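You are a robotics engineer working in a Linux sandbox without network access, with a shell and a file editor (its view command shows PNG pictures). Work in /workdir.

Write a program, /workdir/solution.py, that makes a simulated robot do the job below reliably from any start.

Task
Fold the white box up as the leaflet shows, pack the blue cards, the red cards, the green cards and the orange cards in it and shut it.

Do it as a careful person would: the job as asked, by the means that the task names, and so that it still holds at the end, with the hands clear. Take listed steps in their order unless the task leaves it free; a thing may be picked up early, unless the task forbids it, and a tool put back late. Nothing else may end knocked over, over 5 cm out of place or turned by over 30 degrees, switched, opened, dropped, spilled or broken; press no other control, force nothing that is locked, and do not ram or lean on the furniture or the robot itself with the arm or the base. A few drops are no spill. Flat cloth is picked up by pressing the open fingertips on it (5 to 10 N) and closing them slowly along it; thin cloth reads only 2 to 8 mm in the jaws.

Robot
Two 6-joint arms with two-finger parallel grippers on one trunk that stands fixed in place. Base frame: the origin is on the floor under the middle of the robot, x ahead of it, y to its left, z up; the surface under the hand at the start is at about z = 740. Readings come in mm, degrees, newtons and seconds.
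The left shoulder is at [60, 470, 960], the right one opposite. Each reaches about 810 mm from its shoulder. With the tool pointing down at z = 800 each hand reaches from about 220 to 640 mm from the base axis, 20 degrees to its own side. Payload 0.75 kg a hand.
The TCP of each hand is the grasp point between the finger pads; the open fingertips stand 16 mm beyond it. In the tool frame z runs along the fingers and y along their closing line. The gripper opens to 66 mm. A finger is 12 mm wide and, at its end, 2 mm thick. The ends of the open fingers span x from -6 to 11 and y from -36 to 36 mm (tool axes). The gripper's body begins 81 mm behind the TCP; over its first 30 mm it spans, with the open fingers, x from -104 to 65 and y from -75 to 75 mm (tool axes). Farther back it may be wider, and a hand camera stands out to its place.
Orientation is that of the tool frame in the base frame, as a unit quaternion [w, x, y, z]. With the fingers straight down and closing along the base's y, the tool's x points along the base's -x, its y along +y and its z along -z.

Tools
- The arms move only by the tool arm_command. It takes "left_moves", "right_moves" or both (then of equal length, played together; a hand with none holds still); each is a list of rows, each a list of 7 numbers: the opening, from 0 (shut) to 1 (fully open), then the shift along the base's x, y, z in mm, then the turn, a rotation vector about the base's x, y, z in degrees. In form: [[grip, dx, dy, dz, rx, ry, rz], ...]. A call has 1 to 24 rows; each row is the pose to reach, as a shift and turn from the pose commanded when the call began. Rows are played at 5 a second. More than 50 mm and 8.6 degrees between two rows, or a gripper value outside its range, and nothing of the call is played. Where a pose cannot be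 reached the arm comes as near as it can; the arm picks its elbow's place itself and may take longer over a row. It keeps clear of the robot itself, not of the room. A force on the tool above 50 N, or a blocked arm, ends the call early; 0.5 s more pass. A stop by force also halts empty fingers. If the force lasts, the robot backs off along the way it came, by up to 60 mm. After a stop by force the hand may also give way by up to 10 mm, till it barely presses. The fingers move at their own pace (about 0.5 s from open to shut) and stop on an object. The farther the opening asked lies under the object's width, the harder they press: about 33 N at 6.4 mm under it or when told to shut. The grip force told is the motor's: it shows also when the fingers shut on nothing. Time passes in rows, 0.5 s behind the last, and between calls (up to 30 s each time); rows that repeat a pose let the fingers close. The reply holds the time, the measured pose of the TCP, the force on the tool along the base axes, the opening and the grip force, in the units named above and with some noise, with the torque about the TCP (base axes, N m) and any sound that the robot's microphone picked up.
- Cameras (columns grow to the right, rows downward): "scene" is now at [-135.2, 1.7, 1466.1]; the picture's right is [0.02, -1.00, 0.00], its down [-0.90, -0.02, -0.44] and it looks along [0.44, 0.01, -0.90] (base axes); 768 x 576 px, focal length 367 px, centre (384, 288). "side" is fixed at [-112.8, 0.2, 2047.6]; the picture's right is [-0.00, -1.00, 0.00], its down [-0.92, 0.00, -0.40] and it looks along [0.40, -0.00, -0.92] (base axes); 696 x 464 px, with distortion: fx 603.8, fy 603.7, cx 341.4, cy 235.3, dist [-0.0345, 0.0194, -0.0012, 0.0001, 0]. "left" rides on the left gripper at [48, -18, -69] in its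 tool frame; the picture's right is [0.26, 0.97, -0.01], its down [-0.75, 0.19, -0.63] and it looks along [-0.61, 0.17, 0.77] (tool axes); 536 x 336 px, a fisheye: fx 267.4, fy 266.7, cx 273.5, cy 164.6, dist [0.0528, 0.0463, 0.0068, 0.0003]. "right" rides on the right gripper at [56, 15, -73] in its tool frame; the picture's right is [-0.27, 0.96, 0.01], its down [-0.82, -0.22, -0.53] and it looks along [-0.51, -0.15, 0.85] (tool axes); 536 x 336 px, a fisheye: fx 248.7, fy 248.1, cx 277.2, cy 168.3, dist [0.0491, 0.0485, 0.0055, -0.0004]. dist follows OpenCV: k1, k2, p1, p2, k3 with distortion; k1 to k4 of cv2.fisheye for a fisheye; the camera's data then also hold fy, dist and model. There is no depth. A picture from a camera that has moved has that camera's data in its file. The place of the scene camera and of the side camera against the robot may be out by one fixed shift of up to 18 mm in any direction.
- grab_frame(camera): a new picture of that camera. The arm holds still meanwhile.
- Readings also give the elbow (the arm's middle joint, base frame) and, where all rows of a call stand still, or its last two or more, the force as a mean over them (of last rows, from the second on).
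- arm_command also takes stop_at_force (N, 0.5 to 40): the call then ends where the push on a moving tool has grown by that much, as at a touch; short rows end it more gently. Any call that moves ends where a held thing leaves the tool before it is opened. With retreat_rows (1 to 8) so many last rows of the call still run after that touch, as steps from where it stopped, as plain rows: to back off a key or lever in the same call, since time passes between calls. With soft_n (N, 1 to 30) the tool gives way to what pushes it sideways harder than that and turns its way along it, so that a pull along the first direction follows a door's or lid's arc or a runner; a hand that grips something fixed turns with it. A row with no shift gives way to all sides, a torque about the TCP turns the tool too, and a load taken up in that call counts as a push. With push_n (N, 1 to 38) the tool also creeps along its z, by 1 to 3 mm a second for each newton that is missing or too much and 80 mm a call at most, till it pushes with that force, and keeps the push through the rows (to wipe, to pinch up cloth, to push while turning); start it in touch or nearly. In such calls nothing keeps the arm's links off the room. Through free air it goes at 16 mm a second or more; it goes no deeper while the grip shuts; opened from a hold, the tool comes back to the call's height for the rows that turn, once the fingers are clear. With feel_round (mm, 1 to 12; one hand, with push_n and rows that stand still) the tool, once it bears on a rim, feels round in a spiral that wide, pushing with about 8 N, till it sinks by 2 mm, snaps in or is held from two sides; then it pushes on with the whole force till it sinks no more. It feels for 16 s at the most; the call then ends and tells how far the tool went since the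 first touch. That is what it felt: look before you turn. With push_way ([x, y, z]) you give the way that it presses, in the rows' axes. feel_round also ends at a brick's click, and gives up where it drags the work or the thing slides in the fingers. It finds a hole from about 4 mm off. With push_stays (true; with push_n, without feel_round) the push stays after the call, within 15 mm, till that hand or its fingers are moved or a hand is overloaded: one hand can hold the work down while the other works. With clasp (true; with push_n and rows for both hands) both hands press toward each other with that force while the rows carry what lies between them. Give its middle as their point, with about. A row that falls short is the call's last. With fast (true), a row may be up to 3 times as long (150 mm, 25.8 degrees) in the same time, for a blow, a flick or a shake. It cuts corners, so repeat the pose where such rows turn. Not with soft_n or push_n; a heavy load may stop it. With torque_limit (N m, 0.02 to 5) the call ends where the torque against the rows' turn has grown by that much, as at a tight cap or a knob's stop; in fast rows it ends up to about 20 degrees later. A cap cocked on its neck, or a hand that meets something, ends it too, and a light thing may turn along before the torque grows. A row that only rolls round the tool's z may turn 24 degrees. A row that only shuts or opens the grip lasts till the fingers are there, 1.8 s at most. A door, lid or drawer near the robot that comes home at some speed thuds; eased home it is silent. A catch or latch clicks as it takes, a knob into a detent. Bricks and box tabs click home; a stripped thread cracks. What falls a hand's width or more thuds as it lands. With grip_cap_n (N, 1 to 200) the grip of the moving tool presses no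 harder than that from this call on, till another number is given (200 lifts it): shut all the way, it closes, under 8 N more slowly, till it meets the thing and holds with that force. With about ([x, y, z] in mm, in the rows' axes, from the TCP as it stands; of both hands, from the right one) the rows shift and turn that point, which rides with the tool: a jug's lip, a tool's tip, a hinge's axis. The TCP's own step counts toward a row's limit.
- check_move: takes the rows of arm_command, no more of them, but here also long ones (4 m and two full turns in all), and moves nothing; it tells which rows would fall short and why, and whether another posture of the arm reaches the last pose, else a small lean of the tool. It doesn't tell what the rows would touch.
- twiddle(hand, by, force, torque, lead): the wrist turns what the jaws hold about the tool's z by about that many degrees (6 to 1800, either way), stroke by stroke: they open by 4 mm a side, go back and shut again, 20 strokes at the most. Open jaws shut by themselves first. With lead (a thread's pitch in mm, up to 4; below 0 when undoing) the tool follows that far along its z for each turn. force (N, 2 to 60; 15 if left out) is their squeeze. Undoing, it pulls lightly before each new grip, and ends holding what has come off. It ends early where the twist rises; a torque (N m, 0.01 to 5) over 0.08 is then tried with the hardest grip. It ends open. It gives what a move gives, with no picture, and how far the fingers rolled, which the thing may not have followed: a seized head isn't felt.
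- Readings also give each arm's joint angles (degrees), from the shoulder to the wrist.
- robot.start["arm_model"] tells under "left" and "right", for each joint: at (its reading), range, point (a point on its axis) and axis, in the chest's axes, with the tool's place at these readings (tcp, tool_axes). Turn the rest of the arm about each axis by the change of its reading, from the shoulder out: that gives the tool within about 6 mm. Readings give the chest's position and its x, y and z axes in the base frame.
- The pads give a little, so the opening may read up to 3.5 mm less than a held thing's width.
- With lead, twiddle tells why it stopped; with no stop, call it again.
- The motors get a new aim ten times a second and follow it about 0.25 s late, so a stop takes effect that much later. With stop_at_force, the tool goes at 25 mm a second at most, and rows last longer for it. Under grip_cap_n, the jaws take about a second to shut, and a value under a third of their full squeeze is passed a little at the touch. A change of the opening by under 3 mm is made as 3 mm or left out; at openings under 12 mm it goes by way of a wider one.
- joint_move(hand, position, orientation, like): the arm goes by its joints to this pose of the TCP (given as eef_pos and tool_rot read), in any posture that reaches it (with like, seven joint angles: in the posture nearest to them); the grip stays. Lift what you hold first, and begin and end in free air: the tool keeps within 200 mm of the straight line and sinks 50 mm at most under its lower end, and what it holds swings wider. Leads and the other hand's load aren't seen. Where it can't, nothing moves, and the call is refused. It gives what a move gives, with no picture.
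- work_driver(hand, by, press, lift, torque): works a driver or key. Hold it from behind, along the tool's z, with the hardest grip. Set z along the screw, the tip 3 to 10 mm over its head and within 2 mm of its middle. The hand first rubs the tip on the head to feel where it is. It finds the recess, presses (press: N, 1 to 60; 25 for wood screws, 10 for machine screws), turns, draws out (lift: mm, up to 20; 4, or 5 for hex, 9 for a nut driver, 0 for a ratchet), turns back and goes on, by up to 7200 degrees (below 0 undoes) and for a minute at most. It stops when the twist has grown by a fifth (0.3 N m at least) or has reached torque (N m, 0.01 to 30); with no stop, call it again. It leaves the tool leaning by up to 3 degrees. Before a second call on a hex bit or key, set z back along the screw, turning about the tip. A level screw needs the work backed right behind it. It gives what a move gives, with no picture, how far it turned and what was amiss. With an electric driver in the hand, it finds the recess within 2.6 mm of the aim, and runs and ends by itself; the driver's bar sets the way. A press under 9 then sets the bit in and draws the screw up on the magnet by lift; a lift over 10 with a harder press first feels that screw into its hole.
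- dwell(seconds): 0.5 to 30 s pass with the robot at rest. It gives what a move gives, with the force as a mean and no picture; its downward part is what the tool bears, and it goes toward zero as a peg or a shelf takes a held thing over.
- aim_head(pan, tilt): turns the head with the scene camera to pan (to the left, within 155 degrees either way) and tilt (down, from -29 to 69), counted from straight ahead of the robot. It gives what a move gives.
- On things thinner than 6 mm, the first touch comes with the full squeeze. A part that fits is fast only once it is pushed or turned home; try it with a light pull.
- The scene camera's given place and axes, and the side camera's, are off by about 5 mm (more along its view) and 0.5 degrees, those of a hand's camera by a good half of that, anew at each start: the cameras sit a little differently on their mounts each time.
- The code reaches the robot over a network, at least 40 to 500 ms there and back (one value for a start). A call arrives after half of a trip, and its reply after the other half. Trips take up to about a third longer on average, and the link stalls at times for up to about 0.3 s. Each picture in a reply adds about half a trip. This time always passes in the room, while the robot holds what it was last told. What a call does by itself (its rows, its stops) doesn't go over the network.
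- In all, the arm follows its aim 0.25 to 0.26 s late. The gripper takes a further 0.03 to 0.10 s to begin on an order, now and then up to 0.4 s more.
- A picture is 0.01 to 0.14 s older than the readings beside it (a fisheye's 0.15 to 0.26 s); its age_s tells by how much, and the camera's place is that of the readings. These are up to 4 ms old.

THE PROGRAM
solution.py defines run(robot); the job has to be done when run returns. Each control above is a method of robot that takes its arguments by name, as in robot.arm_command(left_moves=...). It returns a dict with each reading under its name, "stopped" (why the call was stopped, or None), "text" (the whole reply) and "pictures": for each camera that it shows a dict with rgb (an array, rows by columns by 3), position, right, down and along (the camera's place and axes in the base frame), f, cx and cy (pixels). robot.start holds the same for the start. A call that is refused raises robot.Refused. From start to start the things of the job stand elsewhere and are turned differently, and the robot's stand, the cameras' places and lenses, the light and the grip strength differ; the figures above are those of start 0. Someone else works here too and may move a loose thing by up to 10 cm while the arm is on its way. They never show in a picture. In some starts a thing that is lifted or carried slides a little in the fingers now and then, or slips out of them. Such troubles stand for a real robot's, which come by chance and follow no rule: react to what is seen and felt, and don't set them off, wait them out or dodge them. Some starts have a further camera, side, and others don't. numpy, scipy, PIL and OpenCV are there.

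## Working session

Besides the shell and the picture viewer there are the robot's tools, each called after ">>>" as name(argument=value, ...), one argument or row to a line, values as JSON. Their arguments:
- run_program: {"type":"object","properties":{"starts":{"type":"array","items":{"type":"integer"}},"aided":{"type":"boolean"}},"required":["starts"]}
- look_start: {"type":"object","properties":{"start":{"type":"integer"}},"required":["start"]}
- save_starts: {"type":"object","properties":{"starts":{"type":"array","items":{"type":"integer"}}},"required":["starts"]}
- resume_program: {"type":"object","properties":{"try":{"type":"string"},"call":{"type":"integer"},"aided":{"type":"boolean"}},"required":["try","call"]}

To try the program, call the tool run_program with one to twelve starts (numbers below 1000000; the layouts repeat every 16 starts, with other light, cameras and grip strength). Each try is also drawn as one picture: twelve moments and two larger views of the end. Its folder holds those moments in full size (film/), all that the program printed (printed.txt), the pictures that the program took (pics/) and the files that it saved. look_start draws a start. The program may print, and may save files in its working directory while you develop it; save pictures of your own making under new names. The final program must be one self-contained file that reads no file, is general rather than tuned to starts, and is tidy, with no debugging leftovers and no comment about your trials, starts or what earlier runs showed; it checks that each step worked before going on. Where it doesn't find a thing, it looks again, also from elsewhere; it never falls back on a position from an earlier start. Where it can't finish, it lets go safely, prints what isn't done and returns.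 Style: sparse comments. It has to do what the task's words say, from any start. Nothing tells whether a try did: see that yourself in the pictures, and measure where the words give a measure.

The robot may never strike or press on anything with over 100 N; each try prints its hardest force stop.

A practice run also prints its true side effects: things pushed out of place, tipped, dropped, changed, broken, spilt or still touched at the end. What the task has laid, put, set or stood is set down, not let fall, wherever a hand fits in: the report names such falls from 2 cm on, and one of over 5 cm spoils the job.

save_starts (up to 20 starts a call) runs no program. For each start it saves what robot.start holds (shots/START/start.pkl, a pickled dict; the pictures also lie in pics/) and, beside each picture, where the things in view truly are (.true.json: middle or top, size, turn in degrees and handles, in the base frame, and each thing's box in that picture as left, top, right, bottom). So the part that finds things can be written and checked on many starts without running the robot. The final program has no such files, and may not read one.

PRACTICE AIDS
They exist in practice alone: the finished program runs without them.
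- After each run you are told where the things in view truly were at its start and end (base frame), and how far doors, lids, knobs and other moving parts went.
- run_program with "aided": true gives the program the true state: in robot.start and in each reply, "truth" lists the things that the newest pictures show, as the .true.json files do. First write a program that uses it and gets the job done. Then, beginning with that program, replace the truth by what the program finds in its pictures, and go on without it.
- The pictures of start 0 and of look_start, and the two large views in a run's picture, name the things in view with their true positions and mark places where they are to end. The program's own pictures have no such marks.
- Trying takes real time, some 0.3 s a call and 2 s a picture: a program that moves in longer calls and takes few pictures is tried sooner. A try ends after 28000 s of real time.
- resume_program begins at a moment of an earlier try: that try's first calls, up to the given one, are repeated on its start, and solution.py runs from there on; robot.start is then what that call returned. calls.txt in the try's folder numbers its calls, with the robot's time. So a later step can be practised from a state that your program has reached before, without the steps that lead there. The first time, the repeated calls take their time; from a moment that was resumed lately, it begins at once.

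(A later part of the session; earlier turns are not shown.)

```bash
cd /workdir && sed -n 1,620p solution.py
```

```text
"""Fold the white mailer box, pack the four card packs in it and shut it.

Lengths are in mm, angles in degrees, forces in N.  The box frame has u away
from the robot, v toward the lid and z up from the table; it is mirrored where
the lid lies to the right, so that one set of moves serves both ways round.
"""
import re
from itertools import product

import cv2
import numpy as np
from scipy.optimize import least_squares, linear_sum_assignment
from scipy.spatial.transform import Rotation

HANDS = ('left', 'right')
UP = np.array([0.0, 0.0, 1.0])
TABLE_Z = 740.0
OPEN = 66.0
TIP = np.array([3.2, 0.0, 16.0])
WRIST = np.array([0.0, 0.0, -200.0])
inv = np.linalg.inv
norm = np.linalg.norm


class Trouble(Exception):
    """An attempt that went wrong."""


class Unfinished(Exception):
    """A step that could not be done."""


def expect(condition, complaint):
    if not condition:
        raise Trouble(complaint)


# ---------------------------------------------------------------- geometry

def sin(a):
    return np.sin(np.radians(a))


def cos(a):
    return np.cos(np.radians(a))


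def heading(v):
    return np.degrees(np.arctan2(v[1], v[0]))


def wrap(a, period=360):
    return (a + period / 2) % period - period / 2


def unit(v):
    v = np.asarray(v, float)
    return v / (norm(v, axis=-1, keepdims=True) + 1e-12)


def rot(vector):
    return Rotation.from_rotvec(vector, degrees=True).as_matrix()


def turn_of(matrix):
    return Rotation.from_matrix(matrix).as_rotvec(degrees=True)


def frame(position=(0, 0, 0), axes=np.eye(3)):
    out = np.eye(4)
    out[:3, :3] = axes
    out[:3, 3] = position
    return out


def squared_up(columns):
    u, _, v = np.linalg.svd(np.array(columns, float).T)
    return u @ v


def apply(pose, points):
    return np.asarray(points, float) @ pose[:3, :3].T + pose[:3, 3]


def nudge(twist, pivot):
    axes = rot(twist[3:])
    return frame(twist[:3] + pivot - axes @ pivot, axes)


def difference(a, b):
    return np.r_[a[:3, 3] - b[:3, 3], turn_of(a[:3, :3] @ b[:3, :3].T)]


def attitude(lean_u, lean_v, spin):
    """Tool axes for a hand leaning that way; at spin 0 its camera is on the -u side."""
    z = -unit([sin(lean_u) / cos(lean_u), sin(lean_v) / cos(lean_v), 1])
    y = unit(np.cross(z, [-cos(spin), -sin(spin), 0]))
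    return np.array([np.cross(y, z), y, z]).T


def read_pose(reply, hand):
    w, x, y, z = reply[hand + '_tool_rot']
    return frame(reply[hand + '_eef_pos'], Rotation.from_quat([x, y, z, w]).as_matrix())


class Aim:
    """A tool pose with an opening, and the force and upright torque that the tips exert there."""

    def __init__(self, pose, gap, force=(0, 0, 0), twist=0):
        self.pose, self.gap, self.force, self.twist = pose, gap, np.array(force, float), twist

    @classmethod
    def at(cls, where, point, stance, gap, finger=0, force=(0, 0, 0)):
        """Puts a fingertip (finger: its side on the tool's y) on a point of a frame."""
        axes = attitude(*stance)
        tip = TIP + [0, finger * gap / 2, 0]
        local = frame(point - axes @ tip + UP * 5 * abs(axes[2, 0]), axes)
        mirror = np.diag([1, np.sign(np.linalg.det(where)), 1, 1])
        return cls(where @ local @ mirror, gap, where[:3, :3] @ force)

    def moved(self, shift=(0, 0, 0), gap=None, force=(0, 0, 0)):
        return Aim(frame(shift) @ self.pose, self.gap if gap is None else gap, force)

    def numbers(self):
        """Place, tilt from straight down and spin about the tool's own axis."""
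        z = self.pose[:3, 2]
        tilt = unit(np.cross(z, UP)) * np.degrees(np.arctan2(norm(z[:2]), -z[2]))
        return np.r_[self.pose[:3, 3], tilt[:2], heading(-rot(-tilt) @ self.pose[:3, 0])]

    def toward(self, other, t):
        a, b = (np.r_[aim.numbers(), aim.gap, aim.force, aim.twist] for aim in (self, other))
        n = a + (b - a) * t
        return Aim(frame(n[:3], rot([*n[3:5], 0]) @ attitude(0, 0, n[5])), n[6], n[7:10], n[10])


# -------------------------------------------------------------------- arms

class Arm:
    """Kinematics of one arm, with its sag, friction and softness."""

    JOINTS = [0, 1, 3, 4, 5, 6]
    FRICTION = np.array([0.25, 0.75, 0.43, 0.17, 0.17, 0.33])
    SOFTNESS = np.degrees(1e-3) / np.array([95.0, 265.0, 220.0, 60.0, 75.0, 20.0])
    BODY = [*product((-30, 10, 50), (-68, 68), (-111, -81))]

    def __init__(self, start, hand):
        model = start['arm_model'][hand]
        chest = np.array(start['chest position'])
        self.hand = hand
        self.side = 1 if hand == 'left' else -1
        self.home = np.array(model['at'])[self.JOINTS]
        self.points = np.array(model['point'])[self.JOINTS] + chest
        self.axes = unit(np.array(model['axis'])[self.JOINTS])
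        self.limits = np.array(model['range'])[self.JOINTS]
        self.tool = frame(model['tcp'] + chest, squared_up(model['tool_axes']))
        self.offset = np.zeros(6)
        self.mount = np.eye(4)
        self.trim = np.zeros(6)
        self.sense = np.zeros(6)
        self.read(start)
        self.q = self.measured
        self.aim = Aim(self.forward(self.q), self.gap)
        self.command = self.forward(self.q - 0.72 * self.sag(*self.chain(self.q)[:2]))

    def chain(self, q):
        """Tool pose, Jacobian and the joints' places."""
        turns = rot(self.axes * (q - self.home)[:, None])
        axes, points = np.empty((6, 3)), np.empty((6, 3))
        turned, shift = np.eye(3), np.zeros(3)
        for j in range(6):
            axes[j], points[j] = turned @ self.axes[j], turned @ self.points[j] + shift
            turned = turned @ turns[j]
            shift = points[j] - turned @ self.points[j]
        pose = frame(shift, turned) @ self.tool
        return pose, np.vstack([np.cross(axes, pose[:3, 3] - points).T, axes.T]), points

    def forward(self, q):
        return self.chain(q)[0]

    def inverse(self, pose, q):
        for _ in range(40):
            now, jacobian, _ = self.chain(q)
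            error = difference(pose, now)
            if abs(error).max() < 0.01:
                return q
            error[3:] = np.radians(error[3:])
            step = np.degrees(np.linalg.solve(jacobian, error))
            q = q + step * min(1, 20 / abs(step).max())
        return None

    @staticmethod
    def sag(pose, jacobian):
        hand = -np.cross(jacobian[3:].T, pose[:3, 2])[:, 2]
        wrist = (-jacobian[2] - 200 * hand) / 300
        return np.array([0, 0.9 * wrist[1] - 0.3 * wrist[2] + 0.25 * hand[1],
                         0.7 * wrist[2], 0.55 * hand[3], 0.5 * hand[4], 0])

    def read(self, reply):
        self.reading = read_pose(reply, self.hand)
        self.angles = list(reply[self.hand + '_joint angles'])
        rough = np.array(self.angles)[self.JOINTS]
        finer = self.inverse(self.reading, rough)
        self.measured = rough if finer is None else finer
        self.gap = reply[self.hand + '_finger_gap']
        self.force = -np.array(reply[self.hand + '_ft_force'])

    @property
    def pose(self):
        return self.forward(self.measured + self.offset)

    def is_slack(self):
        """Whether it was told to push hard and does not."""
        return norm(self.aim.force) > 20 and self.force @ unit(self.aim.force) < 8

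    def span(self, pose):
        return apply(pose, WRIST) - self.points[1]

    def eased(self, pose):
        """The pose, leaned a little toward the shoulder where the arm would be stretched out."""
        axis = np.cross(pose[:3, :3] @ (TIP - WRIST), unit(self.span(pose)))
        lean = np.clip(np.degrees((norm(self.span(pose)) - 573) / norm(axis)), 0, 8)
        return nudge(np.r_[0, 0, 0, unit(axis) * lean], apply(pose, TIP)) @ pose

    def cleared(self, pose):
        """The pose, leaned a little ahead where the gripper's body would meet the robot's stand."""
        x, _, z = apply(pose, self.BODY).T
        lean = np.clip(np.minimum(188 - x, 862 - z).max() / 1.5, 0, 10)
        return nudge(np.r_[0, 0, 0, 0, lean, 0], apply(pose, TIP)) @ pose

    def strain(self, aim):
        """Zero for an easy pose; grows toward the ends of the reach and of the joints."""
        reach = norm(self.span(aim.pose))
        q = self.inverse(aim.pose, self.home) if reach < 590 else None
        if q is None:
            return 1000.0
        room = min(np.delete(q - self.limits[:, 0], 2).min(), (self.limits[:, 1] - q).min())
        return 3 * (max(0, reach - 560) + max(0, 25 - room) + max(0, 30 - q[4]))

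    def rows(self, aims, step):
        """The way through these aims, cut into short rows."""
        rows, last = [], self.aim
        for aim in aims:
            change = aim.numbers() - last.numbers()
            count = 1 + int(max(norm(change[:3]) / step, norm(change[3:]) / 6.5,
                                norm(aim.force - last.force) / 8))
            rows += [last.toward(aim, (k + 1) / count) for k in range(count)]
            last = aim
        return rows

    def order(self, aim):
        """The pose to command next so that the tool truly follows the aim."""
        q = self.inverse(self.eased(aim.pose), self.q)
        expect(q is not None, f'a place is out of reach of the {self.hand} arm')
        self.sense = np.clip(self.sense + (q - self.q) / 0.2, -1, 1)
        self.q, self.aim = q, aim
        pose, jacobian, _ = self.chain(q)
        load = np.r_[aim.force, np.cross(pose[:3, :3] @ TIP, aim.force) + aim.twist * UP]
        lead = self.trim + self.FRICTION * self.sense + self.SOFTNESS * (load @ jacobian)
        return self.cleared(self.forward(q - self.offset - self.sag(pose, jacobian) + lead))


# ----------------------------------------------------------------- the box

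def blank_panels():
    """name: (parent, point on the crease, outward direction, outline of the flat panel)"""
    def both(half):
        return half + [(-u, v) for u, v in half[::-1]]

    panels = {
        'floor': (None, (0, 0), (0, 0), both([(106.5, -81.5), (106.5, 81.5)])),
        'front': ('floor', (0, -81.5), (0, -1), both([(108, -130.8), (108, -81.5)])),
        'top': ('front', (0, -130.8), (0, -1), both([(103.5, -137.5), (103.5, -130.8)])),
        'inner': ('top', (0, -137.5), (0, -1), both([
            (41.3, -183), (44, -186.1), (74.5, -186.1), (77.3, -183), (101.5, -183),
            (103.5, -137.5)])),
        'back': ('floor', (0, 81.5), (0, 1), both([(106.8, 81.5), (106.8, 130.6)])),
        'lid': ('back', (0, 130.6), (0, 1), both([(102, 130.6), (102, 283.5)])),
        'flap': ('lid', (0, 283.5), (0, 1), both([(97.6, 283.5), (85.1, 324.5)])),
    }
    pairs = {
        'side': ('floor', (106.5, 0), (1, 0),
                 [(106.5, -78.3), (155.7, -78.3), (155.7, 78.3), (106.5, 78.3)]),
        'front ear': ('side', (132, -78.3), (0, -1),
                      [(110, -78.3), (110, -137), (143.5, -137), (153.6, -117), (153.6, -78.3)]),
        'back ear': ('side', (132, 78.3), (0, 1),
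                     [(153.8, 78.3), (153.8, 113), (143.8, 133), (110, 133), (110, 78.3)]),
        'wing': ('lid', (102, 207), (1, 0),
                 [(102, 134.4), (111.4, 137), (119.6, 142.2), (127.9, 151.2), (136.1, 164),
                  (143.9, 179.7), (143.9, 260.5), (102, 277.5)]),
    }
    for end, s in ENDS.items():
        for name, (parent, point, outward, outline) in pairs.items():
            panels[f'{end} {name}'] = (
                f'{end} side' if parent == 'side' else parent, (s * point[0], point[1]),
                (s * outward[0], outward[1]), [(s * u, v) for u, v in outline][::s])
    return panels


ENDS = {'far': 1, 'near': -1}
BOARD = 3.0
PANELS = blank_panels()
NAMES = list(PANELS)
SLOTS = [[(u, -72.2), (u + 37, -72.2), (u + 37, -77), (u, -77)] for u in (-77, 40)]
MAP_ORIGIN = np.array([-170.0, -200.0])


def panel_maps():
    maps = np.zeros((len(NAMES), 1080, 680), np.uint8)
    for image, name in zip(maps, NAMES):
        cv2.fillPoly(image, [np.int32(np.round((PANELS[name][3] - MAP_ORIGIN) * 2))], 1)
    return maps


def edge_samples(spacing=4.0):
    rows = []
    outlines = [(k, PANELS[name][3], 0) for k, name in enumerate(NAMES)]
    for k, outline, slot in outlines + [(0, outline, 1) for outline in SLOTS]:
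        corners = np.array(outline, float)
        for a, b in zip(corners, np.roll(corners, -1, 0)):
            length = norm(b - a)
            if length > 4.5:
                count, along = max(1, int((length - 3) / spacing)), unit(b - a)
                for s in (np.arange(count) - (count - 1) / 2) * spacing:
                    rows.append((k, slot, *((a + b) / 2 + s * along), 0, along[1], -along[0], 0))
    rows = np.array(rows)
    return rows[:, 0].astype(int), rows[:, 1] > 0, rows[:, 2:5], rows[:, 5:]


def carries(hinge, name):
    return name is not None and (name == hinge or carries(hinge, PANELS[name][0]))


PANEL_MAPS = panel_maps()
EDGE_PANEL, EDGE_OF_SLOT, EDGE_POINT, EDGE_NORMAL = edge_samples()
EDGE_IS_CUT = ~PANEL_MAPS.any(0)[tuple(
    np.int32((EDGE_POINT[:, :2] + EDGE_NORMAL[:, :2] * 1.2 - MAP_ORIGIN) * 2 + 0.5).T[::-1])]
CARRIED = {hinge: np.array([carries(hinge, name) for name in NAMES]) for hinge in NAMES}


def crease(name):
    """A point on a panel's crease, its outward direction and its axis, on the flat blank."""
    _, point, outward, _ = PANELS[name]
    outward = np.array([*outward, 0.0])
    return np.array([*point, BOARD / 2]), outward, np.cross(outward, UP)


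class Box:
    def __init__(self, pose, angles=None):
        self.pose = pose
        self.angles = dict(angles or dict.fromkeys(NAMES[1:], 0.0))

    def bent(self, angles):
        return Box(self.pose, {**self.angles, **angles})

    def frames(self):
        """For each panel, the map from the flat blank to the room."""
        out = {'floor': self.pose}
        for name in NAMES[1:]:
            point, _, axis = crease(name)
            fold = nudge(np.r_[0, 0, 0, axis * self.angles[name]], point)
            out[name] = out[PANELS[name][0]] @ fold
        return out

    def corners(self):
        return [apply(pose, [(*p, BOARD / 2) for p in PANELS[name][3]])
                for name, pose in self.frames().items()]


# ------------------------------------------------------------------ seeing

class View:
    """A picture with its camera's pose, and how far that pose may be out."""

    def __init__(self, picture):
        self.data = picture
        self.pose = frame(picture['position'],
                          squared_up([picture[k] for k in ('right', 'down', 'along')]))
        self.pivot = self.pose[:3, 3]
        self.doubt = (0.3, 0.02)
        self.rgb = rgb = np.asarray(picture['rgb'], np.float32)
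        paleness = np.log((2 * rgb[..., 2] + 10) / (rgb[..., 0] + rgb[..., 1] + 10))
        self.white = np.percentile(rgb[..., 2], 97)
        dark = np.float32(rgb.max(2) < 0.38 * np.percentile(rgb.max(2), 97))
        hands = cv2.morphologyEx(dark, cv2.MORPH_OPEN, np.ones((5, 5)))
        self.layers = np.dstack([rgb[..., 2], paleness, hands])

    def pixels(self, points):
        d = self.data
        x, y, z = np.moveaxis((points - self.pose[:3, 3]) @ self.pose[:3, :3], -1, 0)
        k = d.get('dist')
        if d.get('model') == 'fisheye':
            r = np.hypot(x, y) + 1e-9
            t = np.arctan2(r, z)
            scale = t * np.polyval([*k[::-1], 1], t * t) / r
            a, b = x * scale, y * scale
        else:
            a, b = x / np.maximum(z, 1), y / np.maximum(z, 1)
            if k is not None:
                r = a * a + b * b
                scale = np.polyval([k[4], k[1], k[0], 1], r)
                a, b = (a * scale + 2 * k[2] * a * b + k[3] * (r + 2 * a * a),
                        b * scale + 2 * k[3] * a * b + k[2] * (r + 2 * b * b))
        return np.stack([d['cx'] + d['f'] * a, d['cy'] + (d.get('fy') or d['f']) * b], -1)

    def shows(self, pixels, margin=5):
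        size = np.array(self.rgb.shape[1::-1])
        return ((pixels > margin) & (pixels < size - 1 - margin)).all(-1)

    def across(self, points, along, outward):
        """Pixels of points on edges, and the edges' outward normals in the picture."""
        p = self.pixels(points)
        n = unit((self.pixels(points + along) - p)[:, ::-1] * [1, -1])
        return p, n * np.sign((n * (self.pixels(points + outward) - p)).sum(1))[:, None]


def sample(image, pixels):
    pixels = np.float32(pixels)
    return cv2.remap(image, pixels[..., 0], pixels[..., 1], cv2.INTER_LINEAR)


def first_hit(frames, eye, points, skip):
    """How far along the rays from the eye to the points (1 there) a panel is met."""
    nearest = np.full(len(points), np.inf)
    for k, pose in enumerate(frames):
        back = inv(pose)
        a = apply(back, eye)
        ray = apply(back, points) - a
        for level in (0, BOARD):
            t = (level - a[2]) / (ray[:, 2] + 1e-9)
            cell = np.clip((a[:2] + t[:, None] * ray[:, :2] - MAP_ORIGIN) * 2 + 0.5,
                           0, [679, 1079]).astype(int)
            hit = (PANEL_MAPS[k, cell[:, 1], cell[:, 0]] > 0) & (t > 0) & (skip != k)
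            nearest[hit] = np.minimum(nearest[hit], t[hit])
    return nearest


def outline_in(view, box):
    """Edge points of the box that stand against the table or show the board's brown core."""
    frames = np.array([*box.frames().values()])
    eye = view.pose[:3, 3]
    height = np.array([apply(inv(pose), eye)[2] for pose in frames])[EDGE_PANEL]
    axes, origin = frames[EDGE_PANEL, :3, :3], frames[EDGE_PANEL, :3, 3]
    flat = EDGE_POINT + np.outer(height > BOARD / 2, UP * BOARD)
    points = np.einsum('nij,nj->ni', axes, flat) + origin
    outward = np.einsum('nij,nj->ni', axes, EDGE_NORMAL)
    along = np.cross(outward, axes[:, :, 2])
    distance = norm(points - eye, axis=1)
    beside = unit(np.cross(along, points - eye))
    facing = (beside * outward).sum(1)
    beside *= (np.sign(facing) * distance * 3.5 / view.data['f'])[:, None]
    keep = np.isinf(first_hit(frames, eye, points + beside, EDGE_PANEL)) & (abs(facing) > 0.12)
    keep |= EDGE_OF_SLOT | EDGE_IS_CUT & ((outward * (eye - points)).sum(1) > 0.5 * distance)
    keep &= EDGE_IS_CUT | EDGE_OF_SLOT | (
        (points[:, 2] > box.pose[2, 3] + 12) & (EDGE_PANEL != NAMES.index('inner')))
    keep &= first_hit(frames, eye, points, EDGE_PANEL) > 1 - 1 / distance
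    keep &= np.isfinite(first_hit(frames, eye, points - beside, -1))
    keep &= view.shows(view.pixels(points))
    return (EDGE_PANEL[keep], points[keep],
            *view.across(points[keep], along[keep], outward[keep]))


def edge_strength(view, pixels, normals, reach):
    """Along each normal: how strongly white board gives way to something else."""
    steps = np.arange(-reach - 3, reach + 3.1, 0.5)
    profile = sample(view.layers, pixels[:, None] + normals[:, None] * steps[:, None])
    blue, pale, hands = np.moveaxis(profile, -1, 0)
    slope = (blue[:, 4:-8] - blue[:, 8:-4]) / view.white
    browner = pale[:, :-12] - np.minimum(pale[:, 8:-4], pale[:, 12:]) > 0.05
    board = (blue[:, :-12] > 0.4 * view.white) & (browner | (slope > 0.2))
    clear = hands[:, :-12] + hands[:, 12:] < 0.1
    return steps[6:-6], slope, slope * (board & clear), clear.all(1)


def find_edges(view, pixels, normals, reach):
    steps, slope, strength, _ = edge_strength(view, pixels, normals, reach)
    rows = np.arange(len(pixels))
    best = np.clip((strength * (1 - 0.3 * abs(steps) / reach)).argmax(1), 1, len(steps) - 2)
    a, b, c = (slope[rows, best + k] for k in (-1, 0, 1))
    found = (strength[rows, best] > 0.04) & (b >= a) & (b >= c)
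    return found, steps[best] + 0.25 * (a - c) / (a - 2 * b + c - 1e-9)


def agreement(view, box):
    """From -1 to 1 for each edge point that no hand hides: does the picture show it?"""
    panel, _, pixels, normals = outline_in(view, box)
    if len(panel) == 0:
        return np.zeros(1)
    _, slope, strength, clear = edge_strength(view, pixels, normals, 1)
    shaded = np.array([pose[2, 2] * np.sign(apply(inv(pose), view.pose[:3, 3])[2]) < 0.2
                       for pose in box.frames().values()])
    strength = np.maximum(strength, 0.7 * abs(slope) * shaded[panel, None])
    marks = 2 * np.tanh((strength * [0.5, 0.85, 1, 0.85, 0.5]).max(1).clip(0) / 0.12) - 1
    return np.r_[0, marks[clear]]


def support(views, box):
    return sum((agreement(view, box) + 0.4).sum() for view in views)


class Fit:
    """Moves a box, some of its creases and the cameras till its outline lies on the edges seen."""

    def __init__(self, views, box, doubt, hinges=None, reaches=(8, 5, 3, 3)):
        self.views, self.box, self.hinges = views, box, list(hinges or {})
        doubts = [*doubt, *(hinges or {}).values()]
        self.size = len(doubts)
        for view in views:
            doubts += list(np.repeat(view.doubt, 3))
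        self.prior = np.array(doubts, float) ** -2
        self.total = np.zeros(len(doubts))
        for reach in reaches:
            matches = [self.match(view, reach) for view in views]
            for k in range(6):
                self.improve(matches, max(0.6, reach / 3 * 0.65 ** k))
        self.counts = [(abs(self.misfit(v, m)) < 1.2).sum() for v, m in zip(views, matches)]
        self.spread = np.sqrt(np.diag(inv(self.information)))

    def match(self, view, reach):
        panel, points, pixels, normals = outline_in(view, self.box)
        if len(panel) == 0:
            return panel, points, pixels, normals
        found, shift = find_edges(view, pixels, normals, reach)
        back = inv(np.array([*self.box.frames().values()]))[panel]
        flat = np.einsum('nij,nj->ni', back[:, :3, :3], points) + back[:, :3, 3]
        return panel[found], flat[found], (pixels + normals * shift[:, None])[found], normals[found]

    def placed(self, panel, flat):
        poses = np.array([*self.box.frames().values()])[panel]
        return np.einsum('nij,nj->ni', poses[:, :3, :3], flat) + poses[:, :3, 3]

    def misfit(self, view, match):
        panel, flat, seen, normals = match
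        return ((seen - view.pixels(self.placed(panel, flat))) * normals).sum(1)

    def improve(self, matches, scale):
        frames = self.box.frames()
        centre = self.box.pose[:3, 3]
        mirror = np.sign(np.linalg.det(self.box.pose))
        self.information, pull = np.diag(self.prior), -self.prior * self.total
        for k, (view, (panel, flat, seen, normals)) in enumerate(zip(self.views, matches)):
            points = self.placed(panel, flat)
            pixels = view.pixels(points)
            error = ((seen - pixels) * normals).sum(1)
            slope = np.stack([((view.pixels(points + d * 0.01) - pixels) * normals).sum(1) * 100
                              for d in np.eye(3)], 1)
            rows = np.zeros((len(points), len(self.total)))
            rows[:, :6] = np.c_[slope, np.radians(np.cross(points - centre, slope))]
            for j, name in enumerate(self.hinges):
                point, _, axis = crease(name)
                moment = np.cross(points - apply(frames[name], point), slope)
                rows[:, 6 + j] = (np.radians(moment @ (frames[name][:3, :3] @ axis))
                                  * mirror * CARRIED[name][panel])
            own = self.size + 6 * k
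            rows[:, own:own + 6] = -np.c_[slope, np.radians(np.cross(points - view.pivot, slope))]
            weight = scale ** 2 / (scale ** 2 + error ** 2 / 2) ** 2
            self.information += (rows.T * weight) @ rows
            pull += (rows.T * weight) @ error
        step = np.linalg.solve(self.information, pull)
        self.total += step
        self.box = Box(nudge(step[:6], centre) @ self.box.pose, self.box.angles).bent(
            {name: self.box.angles[name] + step[6 + j] for j, name in enumerate(self.hinges)})
        for view, twist in zip(self.views, step[self.size:].reshape(-1, 6)):
            view.pose = nudge(twist, view.pivot) @ view.pose


def table_grid(height, cell):
    x, y = np.mgrid[120:920:cell, -680:680:cell]
    return np.dstack([x, y, np.full(x.shape, height)])


def search(view, box, yaws):
    """The box moved to where on the table its white shape suits the picture best."""
    cell, half = 4, 100
    centre, eye = box.pose[:3, 3], view.pose[:3, 3]
    grid = table_grid(centre[2], cell)
    top = sample(view.layers[..., 0], view.pixels(grid))
    top = cv2.copyMakeBorder(top, half, half, half, half, cv2.BORDER_REPLICATE)
    scores = []
    for yaw in yaws:
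        turned = Box(nudge(np.r_[np.zeros(5), yaw], centre) @ box.pose, box.angles)
        shape = np.zeros((2 * half + 1,) * 2, np.float32)
        for corners in turned.corners():
            ray = corners - eye
            cast = eye + ray * (centre[2] - eye[2]) / ray[:, 2:] - centre
            cv2.fillPoly(shape, [np.int32(np.round(cast[:, 1::-1] / cell + half))], 1)
        score = cv2.matchTemplate(top, shape - cv2.blur(shape, (9, 9)), cv2.TM_CCORR)
        at = np.unravel_index(score.argmax(), score.shape)
        scores.append((score[at], frame(grid[at], turned.pose[:3, :3])))
    return Box(max(scores, key=lambda s: s[0])[1], box.angles)


def find_blank(view):
    """The flat blank anywhere on the table, or None."""
    fits = []
    for mirror in (1, -1):
        box = Box(frame((420, 0, TABLE_Z), np.diag([1, mirror, 1])))
        fits.append(Fit([view], search(view, box, range(-90, 90, 3)), (20, 20, 15, 0.5, 0.5, 5)))
    best = max(fits, key=lambda fit: fit.counts[0])
    return best.box if best.counts[0] > 170 else None


def table_front(view, height):
    """The table's near edge, as the coefficients of x in y."""
    def colours(x, y):
        points = np.stack(np.broadcast_arrays(x, y, height), -1)
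        logs = np.log(sample(view.rgb, view.pixels(points)) + 15)
        return logs - 0.6 * logs.mean(-1, keepdims=True)

    x, y = np.mgrid[180:380:4, -400:401:10]
    wood = np.median(colours(x + 180, np.copysign(300, y) + y / 3), axis=(0, 1))
    lines = []
    for slope in np.arange(-0.2, 0.21, 0.01):
        unlike = norm(colours(x + slope * y, y) - wood, axis=2).clip(0, 0.35).mean(1)
        step = unlike[:-4] - unlike[4:]
        lines.append((step.max(), slope, x[step.argmax() + 2, 0]))
    return max(lines)[1:]


def finger_shift(view, tool):
    """The shift of a hand camera that lays the open fingers on their picture."""
```

View /workdir/runs/094_start110/film.png

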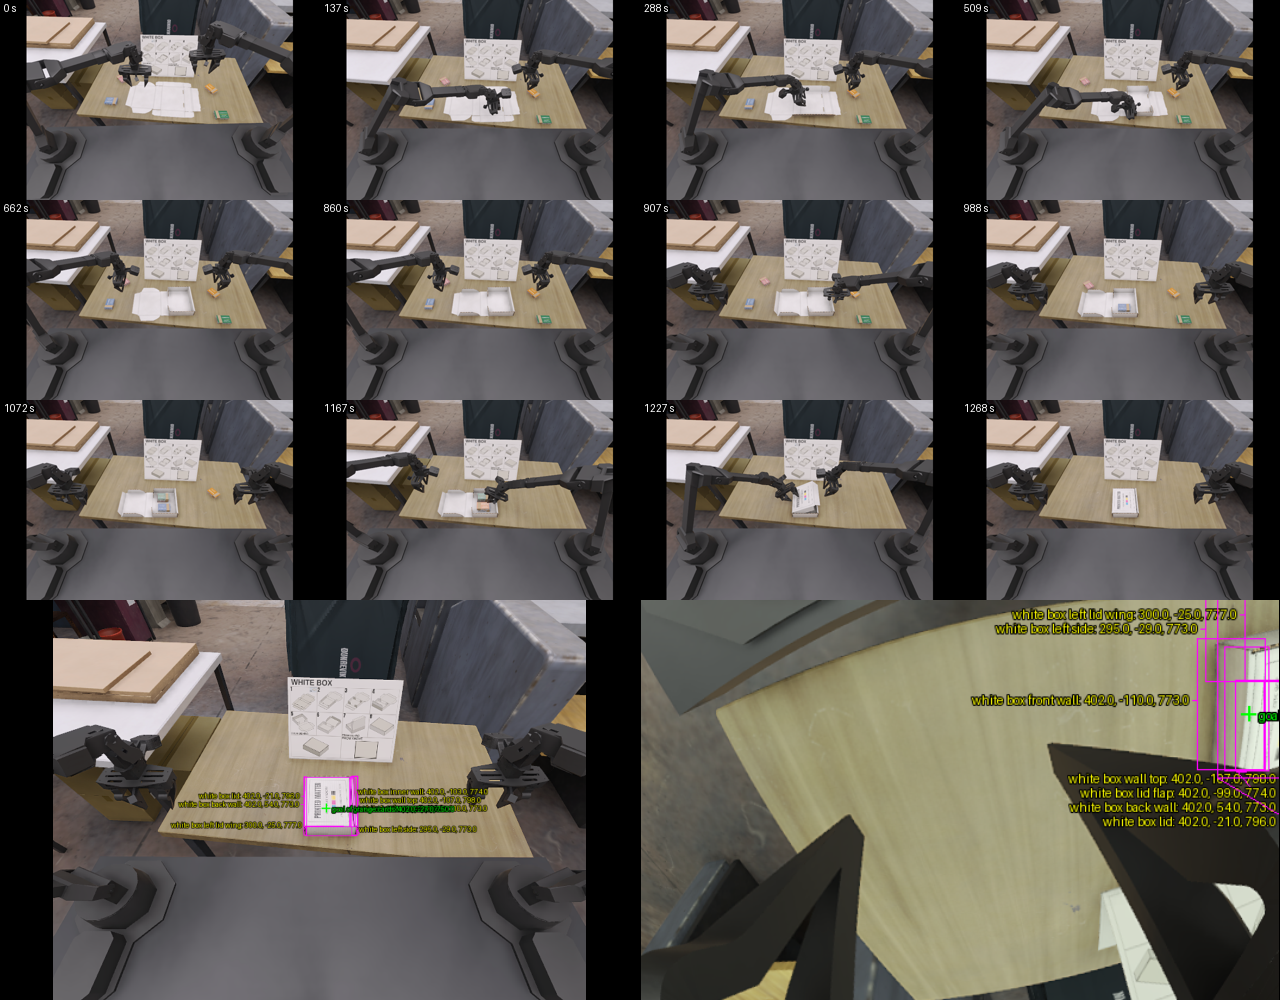

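>>> run_program(
  starts=[232,233,234,235,236,237,238,239,240,241,242,243],
)

```text
start 232: the program ran to its end; ended at 1351 s after 618 calls; force stops 0; side effects: none; picture: runs/095_start232/film.png
truly, at the start (base frame, mm): white box middle [478.0, -23.0, 750.0], turned 19.0 degrees; blue cards middle [368.0, 361.0, 758.0], turned -49.0 degrees; white box inside top [477.0, -22.0, 752.0], turned 19.0 degrees; red cards middle [499.0, 390.0, 758.0], turned 26.0 degrees; green cards middle [380.0, -296.0, 758.0], turned 159.0 degrees; orange cards middle [551.0, -263.0, 758.0], turned 110.0 degrees; white box left side middle [354.0, -67.0, 750.0], turned to 0.0 degrees (shut 90.0, open 0.0); white box left front ear middle [389.0, -168.0, 750.0], turned to -0.0 degrees (shut 90.0, open 0.0); white box left back ear middle [319.0, 33.0, 750.0], turned to 0.0 degrees (shut 90.0, open 0.0); white box front wall middle [513.0, -124.0, 750.0], turned to -0.0 degrees (shut 90.0, open 0.0); white box left lid wing middle [295.0, 136.0, 750.0], turned to 0.0 degrees (shut 90.0, open 0.0); white box wall top middle [522.0, -150.0, 750.0], turned to -0.0 degrees (shut 90.0, open 0.0); white box lid middle [410.0, 172.0, 750.0], turned to 0.0 degrees (shut 90.0, open 0.0); white box inner wall middle [531.0, -176.0, 750.0], turned to -0.0 degrees (shut 90.0, open 0.0); white box back wall middle [443.0, 77.0, 750.0], turned to -0.0 degrees (shut 90.0, open 0.0); white box lid flap middle [378.0, 264.0, 750.0], turned to 0.0 degrees (shut 90.0, open 0.0)
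truly, at the end (base frame, mm): white box middle [409.0, -29.0, 750.0], turned 0.0 degrees; blue cards middle [369.0, -20.0, 761.0], turned -90.0 degrees; white box inside top [409.0, -27.0, 752.0], turned 0.0 degrees; red cards middle [450.0, -20.0, 761.0], turned 89.0 degrees; green cards middle [446.0, -21.0, 778.0], turned 90.0 degrees; orange cards middle [369.0, -21.0, 778.0], turned -91.0 degrees; white box left front ear middle [331.0, -107.0, 775.0], turned to 89.6 degrees (shut 90.0, open 0.0); white box wall top middle [408.0, -107.0, 800.0], turned to 85.2 degrees (shut 90.0, open 0.0); white box front wall middle [408.0, -110.0, 775.0], turned to 89.4 degrees (shut 90.0, open 0.0); white box inner wall middle [408.0, -103.0, 776.0], turned to 93.9 degrees (shut 90.0, open 0.0); white box lid flap middle [408.0, -99.0, 777.0], turned to 86.4 degrees (shut 90.0, open 0.0); white box left back ear middle [330.0, 50.0, 775.0], turned to 89.5 degrees (shut 90.0, open 0.0); white box right front ear middle [486.0, -107.0, 775.0], turned to 89.6 degrees (shut 90.0, open 0.0); white box left side middle [302.0, -28.0, 775.0], turned to 90.0 degrees (shut 90.0, open 0.0); white box back wall middle [409.0, 54.0, 775.0], turned to 87.6 degrees (shut 90.0, open 0.0); white box left lid wing middle [307.0, -24.0, 779.0], turned to 89.6 degrees (shut 90.0, open 0.0)
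truly, parts that move: white box left side turns from 90 (shut) to 0 (open) degrees: 0 at the start, 0 to 134.9 on the way, 90 at the end; white box left front ear turns from 90 (shut) to 0 (open) degrees: -0 at the start, -1.3 to 172 on the way, 89.6 at the end; white box left back ear turns from 90 (shut) to 0 (open) degrees: 0 at the start, -5.7 to 172 on the way, 89.5 at the end; white box front wall turns from 90 (shut) to 0 (open) degrees: -0 at the start, -0 to 91.6 on the way, 89.4 at the end; white box left lid wing turns from 90 (shut) to 0 (open) degrees: 0 at the start, 0 to 172 on the way, 89.6 at the end; white box wall top turns from 90 (shut) to 0 (open) degrees: -0 at the start, -0 to 157.2 on the way, 85.2 at the end; white box lid turns from 90 (shut) to 0 (open) degrees: 0 at the start, -3.8 to 93.3 on the way, 93.3 at the end; white box inner wall turns from 90 (shut) to 0 (open) degrees: -0 at the start, -0 to 109.2 on the way, 93.9 at the end

start 233: the program ran to its end; ended at 1345 s after 673 calls; force stops 0; side effects: none; picture: runs/095_start233/film.png
truly, at the start (base frame, mm): white box middle [420.0, -64.0, 745.0], turned -14.0 degrees; blue cards middle [456.0, -349.0, 752.0], turned -167.0 degrees; white box inside top [420.0, -62.0, 746.0], turned -14.0 degrees; red cards middle [527.0, 320.0, 752.0], turned -91.0 degrees; green cards middle [413.0, 316.0, 752.0], turned -129.0 degrees; orange cards middle [293.0, -338.0, 752.0], turned -112.0 degrees; white box left lid wing middle [355.0, 170.0, 745.0], turned to 0.0 degrees (shut 90.0, open 0.0); white box left back ear middle [319.0, 71.0, 745.0], turned to 0.0 degrees (shut 90.0, open 0.0); white box left front ear middle [267.0, -136.0, 745.0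], turned to -0.0 degrees (shut 90.0, open 0.0); white box front wall middle [394.0, -167.0, 745.0], turned to -0.0 degrees (shut 90.0, open 0.0); white box wall top middle [387.0, -194.0, 745.0], turned to -0.0 degrees (shut 90.0, open 0.0); white box inner wall middle [380.0, -220.0, 745.0], turned to -0.0 degrees (shut 90.0, open 0.0); white box left side middle [293.0, -31.0, 745.0], turned to 0.0 degrees (shut 90.0, open 0.0); white box lid middle [471.0, 137.0, 745.0], turned to 0.0 degrees (shut 90.0, open 0.0); white box back wall middle [446.0, 39.0, 745.0], turned to -0.0 degrees (shut 90.0, open 0.0); white box lid flap middle [495.0, 231.0, 745.0], turned to 0.0 degrees (shut 90.0, open 0.0)
truly, at the end (base frame, mm): white box middle [398.0, -24.0, 745.0], turned 0.0 degrees; white box inside top [398.0, -23.0, 746.0], turned 0.0 degrees; red cards middle [440.0, -18.0, 755.0], turned 90.0 degrees; green cards middle [438.0, -14.0, 772.0], turned -90.0 degrees; orange cards middle [357.0, -18.0, 772.0], turned 90.0 degrees; white box left front ear middle [320.0, -102.0, 770.0], turned to 89.6 degrees (shut 90.0, open 0.0); white box wall top middle [398.0, -103.0, 794.0], turned to 87.3 degrees (shut 90.0, open 0.0); white box front wall middle [398.0, -106.0, 770.0], turned to 89.4 degrees (shut 90.0, open 0.0); white box inner wall middle [398.0, -99.0, 770.0], turned to 91.8 degrees (shut 90.0, open 0.0); white box lid flap middle [398.0, -95.0, 773.0], turned to 86.8 degrees (shut 90.0, open 0.0); white box left back ear middle [319.0, 54.0, 770.0], turned to 89.5 degrees (shut 90.0, open 0.0); white box back wall middle [399.0, 58.0, 770.0], turned to 87.5 degrees (shut 90.0, open 0.0); white box right front ear middle [475.0, -103.0, 770.0],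 turned to 89.6 degrees (shut 90.0, open 0.0); white box left side middle [291.0, -24.0, 770.0], turned to 89.3 degrees (shut 90.0, open 0.0); white box left lid wing middle [296.0, -20.0, 775.0], turned to 89.4 degrees (shut 90.0, open 0.0)
truly, parts that move: white box left lid wing turns from 90 (shut) to 0 (open) degrees: 0 at the start, 0 to 172 on the way, 89.4 at the end; white box left back ear turns from 90 (shut) to 0 (open) degrees: 0 at the start, -10.9 to 172 on the way, 89.5 at the end; white box left front ear turns from 90 (shut) to 0 (open) degrees: -0 at the start, -1.3 to 172 on the way, 89.6 at the end; white box front wall turns from 90 (shut) to 0 (open) degrees: -0 at the start, -0 to 91.6 on the way, 89.4 at the end; white box wall top turns from 90 (shut) to 0 (open) degrees: -0 at the start, -0 to 157.9 on the way, 87.3 at the end; white box inner wall turns from 90 (shut) to 0 (open) degrees: -0 at the start, -0 to 109.8 on the way, 91.8 at the end; white box left side turns from 90 (shut) to 0 (open) degrees: 0 at the start, 0 to 134.6 on the way, 89.3 at the end; white box lid turns from 90 (shut) to 0 (open) degrees: 0 at the start, -4.1 to 92.9 on the way, 92.9 at the end
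folding the far wing: the near side slipped off the fingers

start 234: the program ran to its end; ended at 1097 s after 549 calls; force stops 0; side effects: none; picture: runs/095_start234/film.png
truly, at the start (base frame, mm): white box middle [457.0, -26.0, 741.0], turned -6.0 degrees; blue cards middle [320.0, 466.0, 747.0], turned 177.0 degrees; white box inside top [457.0, -24.0, 742.0], turned -6.0 degrees; red cards middle [404.0, -343.0, 747.0], turned 112.0 degrees; green cards middle [333.0, 378.0, 747.0], turned -19.0 degrees; orange cards middle [633.0, -312.0, 747.0], turned -35.0 degrees; white box left back ear middle [338.0, 93.0, 741.0], turned to 0.0 degrees (shut 90.0, open 0.0); white box left lid wing middle [360.0, 196.0, 741.0], turned to 0.0 degrees (shut 90.0, open 0.0); white box left front ear middle [315.0, -119.0, 741.0], turned to -0.0 degrees (shut 90.0, open 0.0); white box left side middle [327.0, -12.0, 741.0], turned to 0.0 degrees (shut 90.0, open 0.0); white box front wall middle [446.0, -131.0, 741.0], turned to -0.0 degrees (shut 90.0, open 0.0); white box wall top middle [443.0, -159.0, 741.0], turned to -0.0 degrees (shut 90.0, open 0.0); white box back wall middle [469.0, 80.0, 741.0], turned to -0.0 degrees (shut 90.0, open 0.0); white box inner wall middle [440.0, -186.0, 741.0], turned to -0.0 degrees (shut 90.0, open 0.0); white box lid middle [479.0, 180.0, 741.0], turned to 0.0 degrees (shut 90.0, open 0.0); white box lid flap middle [490.0, 276.0, 741.0], turned to 0.0 degrees (shut 90.0, open 0.0)
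truly, at the end (base frame, mm): white box middle [404.0, -28.0, 741.0], turned -1.0 degrees; blue cards middle [363.0, -21.0, 750.0], turned -91.0 degrees; white box inside top [404.0, -26.0, 742.0], turned -1.0 degrees; red cards middle [443.0, -28.0, 750.0], turned -90.0 degrees; green cards middle [444.0, -19.0, 767.0], turned 91.0 degrees; orange cards middle [362.0, -19.0, 767.0], turned 90.0 degrees; white box left front ear middle [326.0, -106.0, 765.0], turned to 89.6 degrees (shut 90.0, open 0.0); white box wall top middle [403.0, -107.0, 790.0], turned to 86.6 degrees (shut 90.0, open 0.0); white box front wall middle [403.0, -110.0, 765.0], turned to 89.4 degrees (shut 90.0, open 0.0); white box inner wall middle [403.0, -103.0, 766.0], turned to 92.5 degrees (shut 90.0, open 0.0); white box lid flap middle [404.0, -98.0, 766.0], turned to 86.1 degrees (shut 90.0, open 0.0); white box left back ear middle [326.0, 51.0, 765.0], turned to 89.4 degrees (shut 90.0, open 0.0); white box right front ear middle [481.0, -107.0, 765.0], turned to 89.6 degrees (shut 90.0, open 0.0); white box back wall middle [405.0, 55.0, 765.0], turned to 87.5 degrees (shut 90.0, open 0.0); white box left side middle [298.0, -27.0, 765.0], turned to 90.0 degrees (shut 90.0, open 0.0); white box left lid wing middle [302.0, -23.0, 769.0], turned to 89.3 degrees (shut 90.0, open 0.0)
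truly, parts that move: white box left back ear turns from 90 (shut) to 0 (open) degrees: 0 at the start, -9.5 to 172 on the way, 89.4 at the end; white box left lid wing turns from 90 (shut) to 0 (open) degrees: 0 at the start, -0.1 to 172 on the way, 89.3 at the end; white box left front ear turns from 90 (shut) to 0 (open) degrees: -0 at the start, -1.9 to 172 on the way, 89.6 at the end; white box left side turns from 90 (shut) to 0 (open) degrees: 0 at the start, -1.4 to 135.3 on the way, 90 at the end; white box front wall turns from 90 (shut) to 0 (open) degrees: -0 at the start, -0 to 91.4 on the way, 89.4 at the end; white box wall top turns from 90 (shut) to 0 (open) degrees: -0 at the start, -0 to 152.4 on the way, 86.6 at the end; white box back wall turns from 90 (shut) to 0 (open) degrees: -0 at the start, -8.9 to 90.5 on the way, 87.5 at the end; white box inner wall turns from 90 (shut) to 0 (open) degrees: -0 at the start, -0 to 114.1 on the way, 92.5 at the end

start 235: the program ran to its end; ended at 1289 s after 628 calls; force stops 0; side effects: none; picture: runs/095_start235/film.png
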